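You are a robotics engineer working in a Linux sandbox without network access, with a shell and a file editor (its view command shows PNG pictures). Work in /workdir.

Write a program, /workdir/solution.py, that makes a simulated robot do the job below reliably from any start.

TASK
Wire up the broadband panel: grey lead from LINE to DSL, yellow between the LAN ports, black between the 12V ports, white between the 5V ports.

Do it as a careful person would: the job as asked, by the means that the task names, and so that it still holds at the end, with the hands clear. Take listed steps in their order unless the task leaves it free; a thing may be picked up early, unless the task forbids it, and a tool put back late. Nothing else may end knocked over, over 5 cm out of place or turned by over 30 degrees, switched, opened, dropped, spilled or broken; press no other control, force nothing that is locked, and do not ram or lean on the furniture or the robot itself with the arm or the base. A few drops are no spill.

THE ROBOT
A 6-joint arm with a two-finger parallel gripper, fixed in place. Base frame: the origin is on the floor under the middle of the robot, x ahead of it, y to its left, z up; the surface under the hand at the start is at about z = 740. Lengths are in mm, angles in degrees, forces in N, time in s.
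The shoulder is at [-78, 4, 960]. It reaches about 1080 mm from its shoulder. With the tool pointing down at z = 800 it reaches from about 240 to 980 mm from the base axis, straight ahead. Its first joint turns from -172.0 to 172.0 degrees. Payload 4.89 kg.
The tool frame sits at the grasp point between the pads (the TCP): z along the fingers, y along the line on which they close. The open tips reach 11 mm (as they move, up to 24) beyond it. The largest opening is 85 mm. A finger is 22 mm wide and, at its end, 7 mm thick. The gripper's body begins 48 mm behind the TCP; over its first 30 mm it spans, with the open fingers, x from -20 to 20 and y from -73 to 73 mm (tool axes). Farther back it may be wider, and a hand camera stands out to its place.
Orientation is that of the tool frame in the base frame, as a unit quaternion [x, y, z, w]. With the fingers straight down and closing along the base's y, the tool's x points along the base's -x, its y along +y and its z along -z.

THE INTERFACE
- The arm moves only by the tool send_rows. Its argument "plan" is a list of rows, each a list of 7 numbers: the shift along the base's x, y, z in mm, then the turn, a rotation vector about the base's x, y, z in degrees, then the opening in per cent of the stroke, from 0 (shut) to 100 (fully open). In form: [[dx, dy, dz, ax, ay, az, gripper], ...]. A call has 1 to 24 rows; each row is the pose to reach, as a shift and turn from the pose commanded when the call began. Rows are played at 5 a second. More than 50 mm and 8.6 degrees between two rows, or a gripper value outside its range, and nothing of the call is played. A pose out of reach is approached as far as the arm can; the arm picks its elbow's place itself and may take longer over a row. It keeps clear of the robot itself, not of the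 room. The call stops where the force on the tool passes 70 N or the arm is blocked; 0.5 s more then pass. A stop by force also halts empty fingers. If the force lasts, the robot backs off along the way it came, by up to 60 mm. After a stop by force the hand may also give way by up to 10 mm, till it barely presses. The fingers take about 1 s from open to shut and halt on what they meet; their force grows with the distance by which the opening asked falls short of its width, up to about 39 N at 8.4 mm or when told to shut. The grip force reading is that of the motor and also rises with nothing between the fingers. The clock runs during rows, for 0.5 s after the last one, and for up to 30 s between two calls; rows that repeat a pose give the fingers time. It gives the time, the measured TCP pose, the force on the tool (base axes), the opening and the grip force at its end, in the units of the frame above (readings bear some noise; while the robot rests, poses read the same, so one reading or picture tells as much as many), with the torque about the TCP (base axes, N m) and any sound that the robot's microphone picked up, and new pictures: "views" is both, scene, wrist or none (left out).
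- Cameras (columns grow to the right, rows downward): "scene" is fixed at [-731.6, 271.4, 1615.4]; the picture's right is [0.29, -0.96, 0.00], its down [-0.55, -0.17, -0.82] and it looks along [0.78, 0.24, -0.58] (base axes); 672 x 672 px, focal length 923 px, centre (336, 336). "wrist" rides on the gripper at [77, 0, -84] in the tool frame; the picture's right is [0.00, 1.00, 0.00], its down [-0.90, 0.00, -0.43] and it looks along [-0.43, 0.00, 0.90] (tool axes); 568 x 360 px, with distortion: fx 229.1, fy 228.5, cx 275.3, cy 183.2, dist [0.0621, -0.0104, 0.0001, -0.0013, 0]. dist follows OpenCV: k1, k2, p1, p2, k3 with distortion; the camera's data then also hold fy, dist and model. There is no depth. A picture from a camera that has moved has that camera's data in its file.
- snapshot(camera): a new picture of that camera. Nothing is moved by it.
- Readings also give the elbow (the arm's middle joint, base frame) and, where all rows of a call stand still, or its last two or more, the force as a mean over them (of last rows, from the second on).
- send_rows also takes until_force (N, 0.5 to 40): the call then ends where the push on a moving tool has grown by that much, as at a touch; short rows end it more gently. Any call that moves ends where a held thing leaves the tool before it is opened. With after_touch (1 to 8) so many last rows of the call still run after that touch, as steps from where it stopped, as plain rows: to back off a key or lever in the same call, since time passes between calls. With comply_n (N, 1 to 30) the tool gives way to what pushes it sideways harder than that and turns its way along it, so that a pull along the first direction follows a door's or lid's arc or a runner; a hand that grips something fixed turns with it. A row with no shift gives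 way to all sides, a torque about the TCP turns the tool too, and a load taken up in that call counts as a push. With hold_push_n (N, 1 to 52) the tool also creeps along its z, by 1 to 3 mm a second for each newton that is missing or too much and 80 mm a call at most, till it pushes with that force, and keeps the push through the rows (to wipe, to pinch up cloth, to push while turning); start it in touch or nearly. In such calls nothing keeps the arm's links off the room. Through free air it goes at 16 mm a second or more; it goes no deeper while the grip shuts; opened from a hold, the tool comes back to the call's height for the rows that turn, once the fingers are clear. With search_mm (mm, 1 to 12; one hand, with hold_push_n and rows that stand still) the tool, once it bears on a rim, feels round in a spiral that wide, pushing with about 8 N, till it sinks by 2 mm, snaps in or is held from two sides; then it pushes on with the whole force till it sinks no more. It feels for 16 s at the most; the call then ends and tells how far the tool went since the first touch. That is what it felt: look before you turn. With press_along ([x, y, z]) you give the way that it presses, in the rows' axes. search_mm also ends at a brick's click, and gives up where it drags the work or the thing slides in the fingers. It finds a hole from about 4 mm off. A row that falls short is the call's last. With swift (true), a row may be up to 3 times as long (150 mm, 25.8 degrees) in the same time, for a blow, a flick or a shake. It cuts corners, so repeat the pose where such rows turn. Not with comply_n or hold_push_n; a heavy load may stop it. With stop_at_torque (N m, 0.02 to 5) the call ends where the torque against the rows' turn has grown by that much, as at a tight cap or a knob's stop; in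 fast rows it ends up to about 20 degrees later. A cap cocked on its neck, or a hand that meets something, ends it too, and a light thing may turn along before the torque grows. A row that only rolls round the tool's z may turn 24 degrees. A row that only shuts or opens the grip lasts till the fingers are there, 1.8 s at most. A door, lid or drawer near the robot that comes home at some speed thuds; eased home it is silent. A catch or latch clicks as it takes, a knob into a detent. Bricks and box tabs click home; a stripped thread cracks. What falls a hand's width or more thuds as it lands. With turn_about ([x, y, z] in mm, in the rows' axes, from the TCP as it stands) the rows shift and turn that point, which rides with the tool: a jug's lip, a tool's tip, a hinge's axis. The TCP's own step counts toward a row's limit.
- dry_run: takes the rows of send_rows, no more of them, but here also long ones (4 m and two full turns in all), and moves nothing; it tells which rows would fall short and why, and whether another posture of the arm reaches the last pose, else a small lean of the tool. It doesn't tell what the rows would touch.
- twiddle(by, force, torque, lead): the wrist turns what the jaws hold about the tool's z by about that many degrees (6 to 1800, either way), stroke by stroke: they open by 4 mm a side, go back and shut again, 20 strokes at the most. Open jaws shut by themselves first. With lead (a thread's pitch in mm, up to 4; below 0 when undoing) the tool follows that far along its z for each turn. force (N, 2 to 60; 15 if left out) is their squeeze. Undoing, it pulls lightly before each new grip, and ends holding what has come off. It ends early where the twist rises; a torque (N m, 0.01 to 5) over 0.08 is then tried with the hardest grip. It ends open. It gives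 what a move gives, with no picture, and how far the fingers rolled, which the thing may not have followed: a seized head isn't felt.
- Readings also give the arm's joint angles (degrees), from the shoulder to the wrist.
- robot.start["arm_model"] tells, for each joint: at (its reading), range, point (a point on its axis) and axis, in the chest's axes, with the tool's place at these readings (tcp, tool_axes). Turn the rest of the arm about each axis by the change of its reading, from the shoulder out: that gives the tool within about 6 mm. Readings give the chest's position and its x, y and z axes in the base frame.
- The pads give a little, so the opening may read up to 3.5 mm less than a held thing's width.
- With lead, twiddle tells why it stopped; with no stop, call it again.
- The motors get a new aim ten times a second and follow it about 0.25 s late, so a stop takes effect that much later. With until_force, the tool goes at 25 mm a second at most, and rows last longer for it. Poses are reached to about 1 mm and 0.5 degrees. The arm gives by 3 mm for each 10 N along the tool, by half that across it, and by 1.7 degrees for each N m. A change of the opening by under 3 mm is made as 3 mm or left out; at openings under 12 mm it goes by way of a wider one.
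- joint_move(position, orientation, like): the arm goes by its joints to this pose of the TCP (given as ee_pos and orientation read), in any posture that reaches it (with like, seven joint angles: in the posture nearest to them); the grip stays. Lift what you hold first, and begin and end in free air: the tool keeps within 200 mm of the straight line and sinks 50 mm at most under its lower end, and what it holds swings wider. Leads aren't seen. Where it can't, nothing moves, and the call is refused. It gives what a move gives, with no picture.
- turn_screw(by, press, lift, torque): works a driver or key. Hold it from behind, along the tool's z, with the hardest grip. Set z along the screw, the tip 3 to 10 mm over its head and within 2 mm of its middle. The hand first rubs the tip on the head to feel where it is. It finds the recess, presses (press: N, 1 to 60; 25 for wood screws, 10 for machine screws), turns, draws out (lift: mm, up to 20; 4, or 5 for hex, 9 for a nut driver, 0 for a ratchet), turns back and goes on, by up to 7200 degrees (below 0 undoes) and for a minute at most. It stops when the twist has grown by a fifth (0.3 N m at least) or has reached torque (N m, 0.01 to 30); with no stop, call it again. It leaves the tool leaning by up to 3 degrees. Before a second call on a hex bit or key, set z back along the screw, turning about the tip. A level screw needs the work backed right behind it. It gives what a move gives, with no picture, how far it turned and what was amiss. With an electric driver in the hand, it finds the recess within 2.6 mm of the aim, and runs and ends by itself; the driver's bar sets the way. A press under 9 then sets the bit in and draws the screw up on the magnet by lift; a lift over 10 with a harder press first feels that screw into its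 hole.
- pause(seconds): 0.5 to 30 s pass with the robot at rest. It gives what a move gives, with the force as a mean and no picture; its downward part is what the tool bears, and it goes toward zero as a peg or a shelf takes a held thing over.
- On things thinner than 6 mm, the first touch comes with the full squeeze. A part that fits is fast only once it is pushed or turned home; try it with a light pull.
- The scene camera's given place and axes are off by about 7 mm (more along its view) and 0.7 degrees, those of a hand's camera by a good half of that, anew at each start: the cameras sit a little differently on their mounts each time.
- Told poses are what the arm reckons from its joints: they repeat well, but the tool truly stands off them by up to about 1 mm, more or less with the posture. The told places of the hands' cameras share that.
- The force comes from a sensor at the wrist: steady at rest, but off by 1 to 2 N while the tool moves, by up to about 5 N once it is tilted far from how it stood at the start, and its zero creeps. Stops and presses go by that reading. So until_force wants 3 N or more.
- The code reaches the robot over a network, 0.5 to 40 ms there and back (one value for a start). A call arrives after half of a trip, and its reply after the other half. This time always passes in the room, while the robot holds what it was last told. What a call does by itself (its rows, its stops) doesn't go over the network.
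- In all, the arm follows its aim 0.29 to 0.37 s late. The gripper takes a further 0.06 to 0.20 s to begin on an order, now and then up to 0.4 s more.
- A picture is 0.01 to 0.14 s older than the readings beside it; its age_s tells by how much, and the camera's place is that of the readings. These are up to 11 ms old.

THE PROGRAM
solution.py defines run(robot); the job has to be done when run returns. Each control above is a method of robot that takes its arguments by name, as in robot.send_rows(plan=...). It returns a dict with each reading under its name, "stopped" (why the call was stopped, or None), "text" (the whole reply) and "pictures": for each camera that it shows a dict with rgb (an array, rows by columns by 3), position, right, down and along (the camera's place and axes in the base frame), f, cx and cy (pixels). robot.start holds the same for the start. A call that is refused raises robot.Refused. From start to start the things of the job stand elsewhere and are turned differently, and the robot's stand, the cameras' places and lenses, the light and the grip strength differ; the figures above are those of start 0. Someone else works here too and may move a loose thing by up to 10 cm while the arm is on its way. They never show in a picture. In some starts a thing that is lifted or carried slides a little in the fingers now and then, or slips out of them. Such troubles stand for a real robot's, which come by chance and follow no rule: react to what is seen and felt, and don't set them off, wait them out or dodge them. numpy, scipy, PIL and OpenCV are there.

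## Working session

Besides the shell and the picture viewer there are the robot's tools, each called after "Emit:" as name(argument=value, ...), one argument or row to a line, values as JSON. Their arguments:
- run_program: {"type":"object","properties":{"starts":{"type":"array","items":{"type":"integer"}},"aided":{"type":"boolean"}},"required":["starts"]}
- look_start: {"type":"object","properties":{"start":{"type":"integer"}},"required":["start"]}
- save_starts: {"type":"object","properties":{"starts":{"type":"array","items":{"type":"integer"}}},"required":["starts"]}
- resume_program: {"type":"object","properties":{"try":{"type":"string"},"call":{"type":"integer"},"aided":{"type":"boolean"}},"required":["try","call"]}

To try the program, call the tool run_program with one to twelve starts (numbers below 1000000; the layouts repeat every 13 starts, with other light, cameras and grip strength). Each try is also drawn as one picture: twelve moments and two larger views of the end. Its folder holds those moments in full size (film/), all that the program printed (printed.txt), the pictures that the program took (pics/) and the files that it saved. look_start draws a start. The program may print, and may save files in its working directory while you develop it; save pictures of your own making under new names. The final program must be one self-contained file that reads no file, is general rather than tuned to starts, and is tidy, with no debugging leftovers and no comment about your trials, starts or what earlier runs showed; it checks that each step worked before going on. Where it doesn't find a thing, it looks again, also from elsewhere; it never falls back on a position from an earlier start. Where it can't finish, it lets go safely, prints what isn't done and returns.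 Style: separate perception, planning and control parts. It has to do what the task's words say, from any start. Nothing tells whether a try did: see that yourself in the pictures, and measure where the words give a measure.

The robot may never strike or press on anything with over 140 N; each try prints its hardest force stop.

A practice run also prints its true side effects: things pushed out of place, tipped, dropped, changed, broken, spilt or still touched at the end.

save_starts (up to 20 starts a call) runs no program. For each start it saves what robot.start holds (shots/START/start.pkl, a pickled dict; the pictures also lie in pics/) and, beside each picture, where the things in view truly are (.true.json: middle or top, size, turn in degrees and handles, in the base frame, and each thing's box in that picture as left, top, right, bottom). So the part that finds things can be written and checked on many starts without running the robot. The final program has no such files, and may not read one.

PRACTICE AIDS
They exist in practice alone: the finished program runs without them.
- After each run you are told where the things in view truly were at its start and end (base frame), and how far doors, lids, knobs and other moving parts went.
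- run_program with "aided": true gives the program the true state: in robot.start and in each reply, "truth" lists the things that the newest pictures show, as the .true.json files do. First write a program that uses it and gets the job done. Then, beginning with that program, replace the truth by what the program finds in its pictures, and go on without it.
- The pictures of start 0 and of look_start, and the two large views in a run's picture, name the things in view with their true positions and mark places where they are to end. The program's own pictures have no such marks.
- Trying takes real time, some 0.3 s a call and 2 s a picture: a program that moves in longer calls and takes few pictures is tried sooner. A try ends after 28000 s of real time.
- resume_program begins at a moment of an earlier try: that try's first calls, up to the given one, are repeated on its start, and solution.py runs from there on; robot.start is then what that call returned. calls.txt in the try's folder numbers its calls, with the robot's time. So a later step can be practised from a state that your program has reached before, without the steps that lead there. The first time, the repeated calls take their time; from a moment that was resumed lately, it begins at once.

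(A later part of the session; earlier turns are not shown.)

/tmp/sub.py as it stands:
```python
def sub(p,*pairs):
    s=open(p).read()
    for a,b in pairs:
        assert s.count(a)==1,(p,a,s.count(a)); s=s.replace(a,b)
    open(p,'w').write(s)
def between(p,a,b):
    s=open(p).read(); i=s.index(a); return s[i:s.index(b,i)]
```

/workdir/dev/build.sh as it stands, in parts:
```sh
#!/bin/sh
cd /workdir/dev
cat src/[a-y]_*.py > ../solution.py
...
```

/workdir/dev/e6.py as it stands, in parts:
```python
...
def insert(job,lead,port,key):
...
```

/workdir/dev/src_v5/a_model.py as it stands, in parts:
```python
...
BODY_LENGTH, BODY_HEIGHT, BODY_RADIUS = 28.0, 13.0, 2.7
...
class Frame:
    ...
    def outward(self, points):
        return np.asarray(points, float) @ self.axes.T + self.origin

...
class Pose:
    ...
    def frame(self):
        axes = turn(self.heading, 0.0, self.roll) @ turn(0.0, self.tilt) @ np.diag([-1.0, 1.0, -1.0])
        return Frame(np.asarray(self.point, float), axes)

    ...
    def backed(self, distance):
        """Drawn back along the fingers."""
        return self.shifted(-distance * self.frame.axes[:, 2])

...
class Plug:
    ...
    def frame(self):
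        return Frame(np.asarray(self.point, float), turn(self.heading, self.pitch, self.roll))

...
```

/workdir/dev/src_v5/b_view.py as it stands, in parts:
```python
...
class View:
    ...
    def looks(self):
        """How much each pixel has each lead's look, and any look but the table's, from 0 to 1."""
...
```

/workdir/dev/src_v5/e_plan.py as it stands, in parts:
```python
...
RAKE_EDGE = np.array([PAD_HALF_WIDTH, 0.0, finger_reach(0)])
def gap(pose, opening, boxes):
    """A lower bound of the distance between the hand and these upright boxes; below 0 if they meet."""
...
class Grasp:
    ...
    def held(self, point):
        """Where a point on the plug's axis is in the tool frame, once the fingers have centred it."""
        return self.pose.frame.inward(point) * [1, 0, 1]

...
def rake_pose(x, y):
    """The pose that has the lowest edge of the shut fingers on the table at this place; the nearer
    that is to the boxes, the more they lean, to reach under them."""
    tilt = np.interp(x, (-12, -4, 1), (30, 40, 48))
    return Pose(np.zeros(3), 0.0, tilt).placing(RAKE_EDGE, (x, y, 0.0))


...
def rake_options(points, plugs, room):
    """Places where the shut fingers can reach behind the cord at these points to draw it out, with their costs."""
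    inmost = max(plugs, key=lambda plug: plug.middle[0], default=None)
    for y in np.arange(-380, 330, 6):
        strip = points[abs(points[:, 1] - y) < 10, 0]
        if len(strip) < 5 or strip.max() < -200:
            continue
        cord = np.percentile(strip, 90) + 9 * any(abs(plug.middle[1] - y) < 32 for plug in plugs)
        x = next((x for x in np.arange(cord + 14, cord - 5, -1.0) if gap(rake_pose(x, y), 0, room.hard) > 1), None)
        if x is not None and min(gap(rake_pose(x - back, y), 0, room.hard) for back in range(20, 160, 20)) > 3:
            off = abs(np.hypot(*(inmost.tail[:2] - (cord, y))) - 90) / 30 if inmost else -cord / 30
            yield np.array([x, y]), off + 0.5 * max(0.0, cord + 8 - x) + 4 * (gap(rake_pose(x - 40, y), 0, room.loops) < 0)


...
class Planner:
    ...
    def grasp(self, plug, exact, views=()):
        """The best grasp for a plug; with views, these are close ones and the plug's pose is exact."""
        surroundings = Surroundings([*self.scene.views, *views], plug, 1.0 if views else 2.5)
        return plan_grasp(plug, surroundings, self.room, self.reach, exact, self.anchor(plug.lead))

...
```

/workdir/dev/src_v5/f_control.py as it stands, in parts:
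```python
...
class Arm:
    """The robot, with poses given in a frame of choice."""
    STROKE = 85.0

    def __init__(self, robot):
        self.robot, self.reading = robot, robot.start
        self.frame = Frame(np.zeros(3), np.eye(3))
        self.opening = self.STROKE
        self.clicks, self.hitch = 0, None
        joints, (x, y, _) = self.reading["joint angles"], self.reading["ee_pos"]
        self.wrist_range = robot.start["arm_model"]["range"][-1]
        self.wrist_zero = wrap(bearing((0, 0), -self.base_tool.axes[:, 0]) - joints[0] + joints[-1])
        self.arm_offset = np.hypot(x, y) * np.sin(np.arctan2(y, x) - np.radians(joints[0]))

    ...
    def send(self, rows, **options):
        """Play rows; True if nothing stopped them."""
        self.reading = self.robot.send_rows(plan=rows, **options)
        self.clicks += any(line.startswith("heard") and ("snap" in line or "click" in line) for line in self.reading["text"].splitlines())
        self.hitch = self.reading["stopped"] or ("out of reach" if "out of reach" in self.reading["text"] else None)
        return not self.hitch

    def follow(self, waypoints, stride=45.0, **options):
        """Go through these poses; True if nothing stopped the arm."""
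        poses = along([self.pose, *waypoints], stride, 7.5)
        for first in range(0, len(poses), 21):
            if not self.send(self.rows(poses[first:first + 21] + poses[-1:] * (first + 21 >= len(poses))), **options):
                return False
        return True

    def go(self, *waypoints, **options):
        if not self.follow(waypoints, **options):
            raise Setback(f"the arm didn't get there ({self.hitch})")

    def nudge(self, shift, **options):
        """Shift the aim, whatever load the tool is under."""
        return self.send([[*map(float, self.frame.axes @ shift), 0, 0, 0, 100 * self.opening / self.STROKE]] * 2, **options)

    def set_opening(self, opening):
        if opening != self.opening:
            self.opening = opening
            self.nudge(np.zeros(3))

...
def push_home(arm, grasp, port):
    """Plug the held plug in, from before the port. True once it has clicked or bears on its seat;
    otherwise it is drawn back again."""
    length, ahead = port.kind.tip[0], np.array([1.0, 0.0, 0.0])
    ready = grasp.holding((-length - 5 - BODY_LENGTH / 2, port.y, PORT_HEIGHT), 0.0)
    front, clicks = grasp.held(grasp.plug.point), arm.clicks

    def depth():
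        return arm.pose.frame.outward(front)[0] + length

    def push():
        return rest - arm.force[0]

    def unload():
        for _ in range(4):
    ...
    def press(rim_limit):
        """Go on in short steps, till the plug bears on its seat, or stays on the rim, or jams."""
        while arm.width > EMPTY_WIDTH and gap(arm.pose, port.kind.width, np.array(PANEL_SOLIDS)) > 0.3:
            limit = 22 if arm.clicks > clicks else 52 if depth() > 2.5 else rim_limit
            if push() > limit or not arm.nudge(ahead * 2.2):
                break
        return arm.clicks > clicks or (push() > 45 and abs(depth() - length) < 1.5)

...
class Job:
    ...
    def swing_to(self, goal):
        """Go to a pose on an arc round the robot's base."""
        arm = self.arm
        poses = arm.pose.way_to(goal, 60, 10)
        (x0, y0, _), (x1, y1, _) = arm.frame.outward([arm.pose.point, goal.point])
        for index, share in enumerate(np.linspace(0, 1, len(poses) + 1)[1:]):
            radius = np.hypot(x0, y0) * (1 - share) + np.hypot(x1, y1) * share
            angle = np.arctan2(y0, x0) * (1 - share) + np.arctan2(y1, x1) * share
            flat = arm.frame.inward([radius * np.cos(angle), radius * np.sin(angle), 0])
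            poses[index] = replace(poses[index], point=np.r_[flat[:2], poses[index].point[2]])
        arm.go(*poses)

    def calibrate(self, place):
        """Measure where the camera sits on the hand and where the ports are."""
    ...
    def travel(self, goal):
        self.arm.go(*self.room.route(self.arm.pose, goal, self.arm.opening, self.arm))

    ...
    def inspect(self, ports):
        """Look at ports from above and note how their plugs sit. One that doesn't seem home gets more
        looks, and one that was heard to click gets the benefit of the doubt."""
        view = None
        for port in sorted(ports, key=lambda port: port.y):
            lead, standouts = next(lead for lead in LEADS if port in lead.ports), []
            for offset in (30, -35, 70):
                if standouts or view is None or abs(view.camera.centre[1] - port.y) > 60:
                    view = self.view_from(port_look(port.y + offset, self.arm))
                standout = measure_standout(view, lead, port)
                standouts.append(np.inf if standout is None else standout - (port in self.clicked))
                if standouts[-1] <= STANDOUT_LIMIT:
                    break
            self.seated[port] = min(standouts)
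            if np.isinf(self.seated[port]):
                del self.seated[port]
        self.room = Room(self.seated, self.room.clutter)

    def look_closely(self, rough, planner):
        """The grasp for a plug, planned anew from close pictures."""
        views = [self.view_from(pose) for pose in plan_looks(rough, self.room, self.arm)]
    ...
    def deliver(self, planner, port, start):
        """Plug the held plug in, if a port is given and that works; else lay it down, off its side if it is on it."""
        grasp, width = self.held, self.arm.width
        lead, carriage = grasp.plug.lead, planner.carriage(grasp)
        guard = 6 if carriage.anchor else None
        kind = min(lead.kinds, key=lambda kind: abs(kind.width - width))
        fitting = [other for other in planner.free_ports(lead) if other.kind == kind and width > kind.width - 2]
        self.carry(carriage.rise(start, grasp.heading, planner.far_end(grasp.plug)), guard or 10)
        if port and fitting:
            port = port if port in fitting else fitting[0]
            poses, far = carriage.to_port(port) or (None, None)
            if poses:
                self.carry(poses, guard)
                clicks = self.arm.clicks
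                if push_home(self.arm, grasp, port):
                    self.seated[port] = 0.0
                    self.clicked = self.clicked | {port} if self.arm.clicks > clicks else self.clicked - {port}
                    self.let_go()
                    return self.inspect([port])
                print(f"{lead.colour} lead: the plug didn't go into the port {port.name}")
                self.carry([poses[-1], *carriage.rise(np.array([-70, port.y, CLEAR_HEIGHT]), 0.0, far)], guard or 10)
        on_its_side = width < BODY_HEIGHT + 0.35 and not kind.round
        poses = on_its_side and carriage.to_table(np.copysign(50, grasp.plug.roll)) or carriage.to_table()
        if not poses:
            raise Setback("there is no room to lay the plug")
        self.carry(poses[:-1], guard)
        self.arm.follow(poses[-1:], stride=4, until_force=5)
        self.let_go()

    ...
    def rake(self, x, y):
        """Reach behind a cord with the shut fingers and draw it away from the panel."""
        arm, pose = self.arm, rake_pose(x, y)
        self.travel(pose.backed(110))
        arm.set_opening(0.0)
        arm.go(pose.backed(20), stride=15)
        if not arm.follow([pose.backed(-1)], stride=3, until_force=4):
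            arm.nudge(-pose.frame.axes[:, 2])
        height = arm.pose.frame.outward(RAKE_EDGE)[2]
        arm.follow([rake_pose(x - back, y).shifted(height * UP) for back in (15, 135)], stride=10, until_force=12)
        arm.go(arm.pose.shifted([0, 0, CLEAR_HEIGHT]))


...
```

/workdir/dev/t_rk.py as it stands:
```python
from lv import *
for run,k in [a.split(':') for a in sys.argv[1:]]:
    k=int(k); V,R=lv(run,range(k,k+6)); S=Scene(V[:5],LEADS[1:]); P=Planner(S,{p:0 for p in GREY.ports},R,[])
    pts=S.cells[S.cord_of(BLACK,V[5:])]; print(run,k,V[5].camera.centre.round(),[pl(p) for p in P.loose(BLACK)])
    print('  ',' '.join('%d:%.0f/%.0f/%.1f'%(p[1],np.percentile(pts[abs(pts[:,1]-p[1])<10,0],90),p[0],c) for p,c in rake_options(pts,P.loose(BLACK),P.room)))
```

View /tmp/o.png

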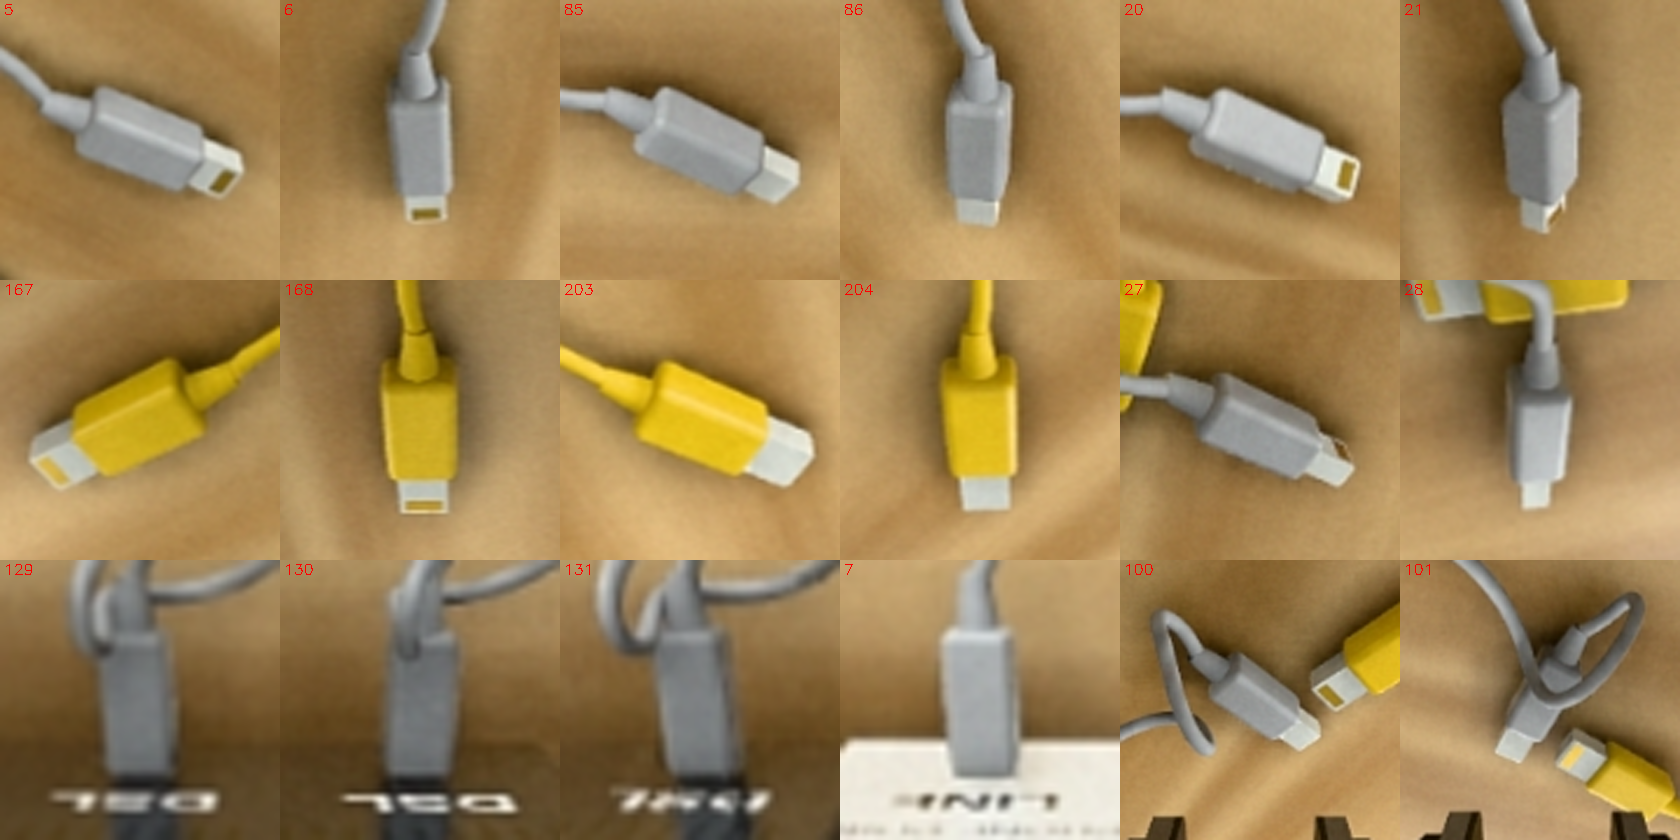

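```bash
cd /workdir/dev; cat > /tmp/e.py <<'E'
import sys; sys.path.insert(0,'/workdir/dev')
from sub import *
p='/workdir/dev/src/e_plan.py'
sub(p,('np.interp(x, (-12, -4, 1), (30, 40, 48))','np.interp(x, (-16, -9, -4), (30, 40, 48))'),
('np.arange(cord + 14, cord - 5, -1.0) if gap(rake_pose(x, y), 0, room.hard) > 1)','np.arange(cord + 15, cord - 5, -0.5) if gap(rake_pose(x, y), 0, room.hard) > 2.2)'),
('off + 0.5 * max(0.0, cord + 8 - x)','off + np.interp(x - cord, (-5, 3, 9, 15), (10, 6, 1, 0))'))
p='/workdir/dev/src/f_control.py'
sub(p,(between(p,'''        arm, pose = self.arm, rake_pose(x, y)''','''        arm.follow([rake_pose(x - back'''),'''        arm = self.arm
        self.travel(rake_pose(x, y).backed(110))
        arm.set_opening(0.0)
        for pose in (rake_pose(x - back, y) for back in (0.0, 1.5, 3.0)):
            arm.go(pose.backed(30), stride=15)
            if not arm.follow([pose.backed(-1)], stride=3, until_force=4):
                arm.nudge(-pose.frame.axes[:, 2])
            height = arm.pose.frame.outward(RAKE_EDGE)[2]
            if height < 8:
                break
'''),
('''        self.clicks, self.hitch = 0, None
''','''        self.heard, self.hitch = set(), None
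'''),
('''        self.clicks += any(line.startswith("heard") and ("snap" in line or "click" in line) for line in self.reading["text"].splitlines())
''','''        sounds = " ".join(line for line in self.reading["text"].splitlines() if line.startswith("heard"))
        self.heard |= {sound for word, sound in self.SOUNDS.items() if word in sounds}
'''),
('''    STROKE = 85.0
''','''    STROKE = 85.0
    SOUNDS = {"snap": "click", "click": "click", "pop": "pop"}
'''),
('''    front, clicks = grasp.held(grasp.plug.point), arm.clicks
''','''    front = grasp.held(grasp.plug.point)
    arm.heard.discard("click")
'''),
('limit = 22 if arm.clicks > clicks else','limit = 22 if "click" in arm.heard else'),
('return arm.clicks > clicks or (push()','return "click" in arm.heard or (push()'),
('''                clicks = self.arm.clicks
''',''),
('''                    self.clicked = self.clicked | {port} if self.arm.clicks > clicks else self.clicked - {port}
''','''                    if "click" in self.arm.heard:
                        self.clicked.add(port)
'''),
('''        del self.seated[port]

    def carry''','''        del self.seated[port]
        self.clicked.discard(port)
        self.arm.heard.discard("pop")

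    def carry'''),
('''        """Look at ports from above and note how their plugs sit. One that doesn't seem home gets more
        looks, and one that was heard to click gets the benefit of the doubt."""
        view = None
''','''        """Look at ports from above and note how their plugs sit. One that doesn't seem home gets more
        looks. One that clicked only has to be there, unless a plug was since heard to pop out."""
        if "pop" in self.arm.heard:
            self.arm.heard.discard("pop")
            self.clicked.clear()
        view = None
'''),
('''standouts.append(np.inf if standout is None else standout - (port in self.clicked))''','''standouts.append(np.inf if standout is None else min(standout, 0.0) if port in self.clicked else standout)'''),
('''                del self.seated[port]
        self.room''','''                del self.seated[port]
                self.clicked.discard(port)
        self.room'''),
('''        on_its_side = width < BODY_HEIGHT + 0.35 and not kind.round''','''        on_its_side = self.arm.width < BODY_HEIGHT + 0.35 and not kind.round'''))
E
python /tmp/e.py; ./build.sh dev; python t_rk.py 023_start106:22 026_start28:37 026_start28:68 020_start103:23 | cut -c1-700
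```

```text
1865 ../solution.py
023_start106 22 [-159.  -79.  181.] ['b10(-10,-111,7.2|-88,0,0 s0.89)', 'b10(-10,118,6.4|94,0,0 s0.80)']
   -80:-9/-1/10.3 -74:-10/-1/3.6 -68:-10/-1/3.4 -62:-7/-1/5.7 -56:-4/-1/7.9 -50:-4/-1/7.7 -44:-1/-1/9.0 -38:-1/-1/8.8 -32:-1/-1/8.6 -26:-4/-1/7.0 -20:-4/-1/6.8 -14:-4/-1/6.6 -8:-7/-1/3.9 -2:-7/-1/3.7 4:-10/-1/1.0 10:-10/-1/1.2 16:-9/-1/2.3 22:-7/-1/4.1 28:-4/-1/6.8 34:-1/-1/8.5 40:-0/-1/9.0 46:2/-1/10.5 52:2/-1/10.7 58:2/-1/14.9 64:-1/-1/13.5 70:-4/-1/12.2 76:-7/-1/9.5 82:-10/-1/7.6
026_start28 37 [-179.    7.  167.] ['b10(-8,-111,7.8|-88,0,0 s0.85)', 'b10(-11,117,7.3|92,0,0 s0.69)']
   -80:-7/-1/11.6 -74:-10/-1/3.6 -68:-9/-1/3.8 -62:-4/-1/8.2 -56:-4/-1/8.0 -50:-1/-1/9.2 -44:-1/-1/9.0 -38:-1/-1/8.9 -32:-1/-1/8.7 -26:-1/-1/8.5 -20:-1/-1/8.3 -14:-4/-1/6.6 -8:-4/-1/6.4 -2:-7/-1/3.7 4:-7/-1/3.5 10:-6/-1/4.6 16:-4/-1/6.4 22:-1/-1/8.1 28:2/-1/9.8 34:2/-1/10.0 58:2/-1/14.8 64:0/-1/14.0 70:-3/-1/12.5 76:-7/-1/9.9 82:-10/-1/7.6
026_start28 68 [-179.   85.  166.] ['b10(-9,-112,7.3|-97,0,0 s0.84)', 'b10(-11,118,8.1|100,0,0 s0.68)']
   -74:-6/-1/6.9 -68:-4/-1/8.3 -62:-1/-1/9.6 -14:2/-1/9.5 -8:2/-1/9.3 -2:2/-1/9.1 4:2/-1/9.1 10:2/-1/9.3 70:2/-1/15.3 76:-4/-1/12.5 82:-4/-1/12.7
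020_start103 23 [-167. -104.  189.] ['b10(-16,-220,6.0|-85,0,0 s0.90)', 'b10(-14,11,7.4|89,0,0 s0.89)']
   -212:-6/-1/12.9 -206:-7/-1/12.5 -200:-10/-1/10.8 -194:-11/-1/10.3 -188:-16/-1/6.3 -182:-16/-1/2.6 -176:-16/-1/2.4 -170:-13/-1/2.7 -164:-13/-1/2.5 -158:-10/-1/2.8 -152:-10/-1/2.6 -146:-10/-1/2.4 -140:-10/-1/2.2 -134:-13/-1/1.5 -128:-13/-1/1.3 -122:-16/-1/0.6 -116:-19/-4/0.4 -110:-22/-7/0.3 -104:-22/-7/0.1 -98:-24/-9/0.1 -92:-21/-6/0.3 -86:-19/-4/0.6 -80:-16/-1/0.8 -74:-13/-1/1.5 -68:-10/-1/2.2 -62:-10/-1/2.3 -56:-10/-1/2.5 -50:-10/-1/2.7 -44:-10/-1/2.9 -38:-13/-1/2.7 -32:-13/-1/2.8 -26:-16/-1/2.6 -20:-13/-1/8.2 -14:-10/-1/9.8 -8:-9/-1/10.5 -2:-7/-1/11.3
```

```bash
cd /workdir/dev; wc -l src/*; cat build.sh
```

```text
  233 src/a_model.py
  153 src/b_view.py
  188 src/c_panel.py
  353 src/d_plugs.py
  415 src/e_plan.py
  450 src/f_control.py
 1792 total
#!/bin/sh
cd /workdir/dev
cat src/[a-y]_*.py > ../solution.py
[ "$1" = dev ] && cat hooks.py >> ../solution.py
python -c "import ast;ast.parse(open('/workdir/solution.py').read())" && wc -l ../solution.py
```

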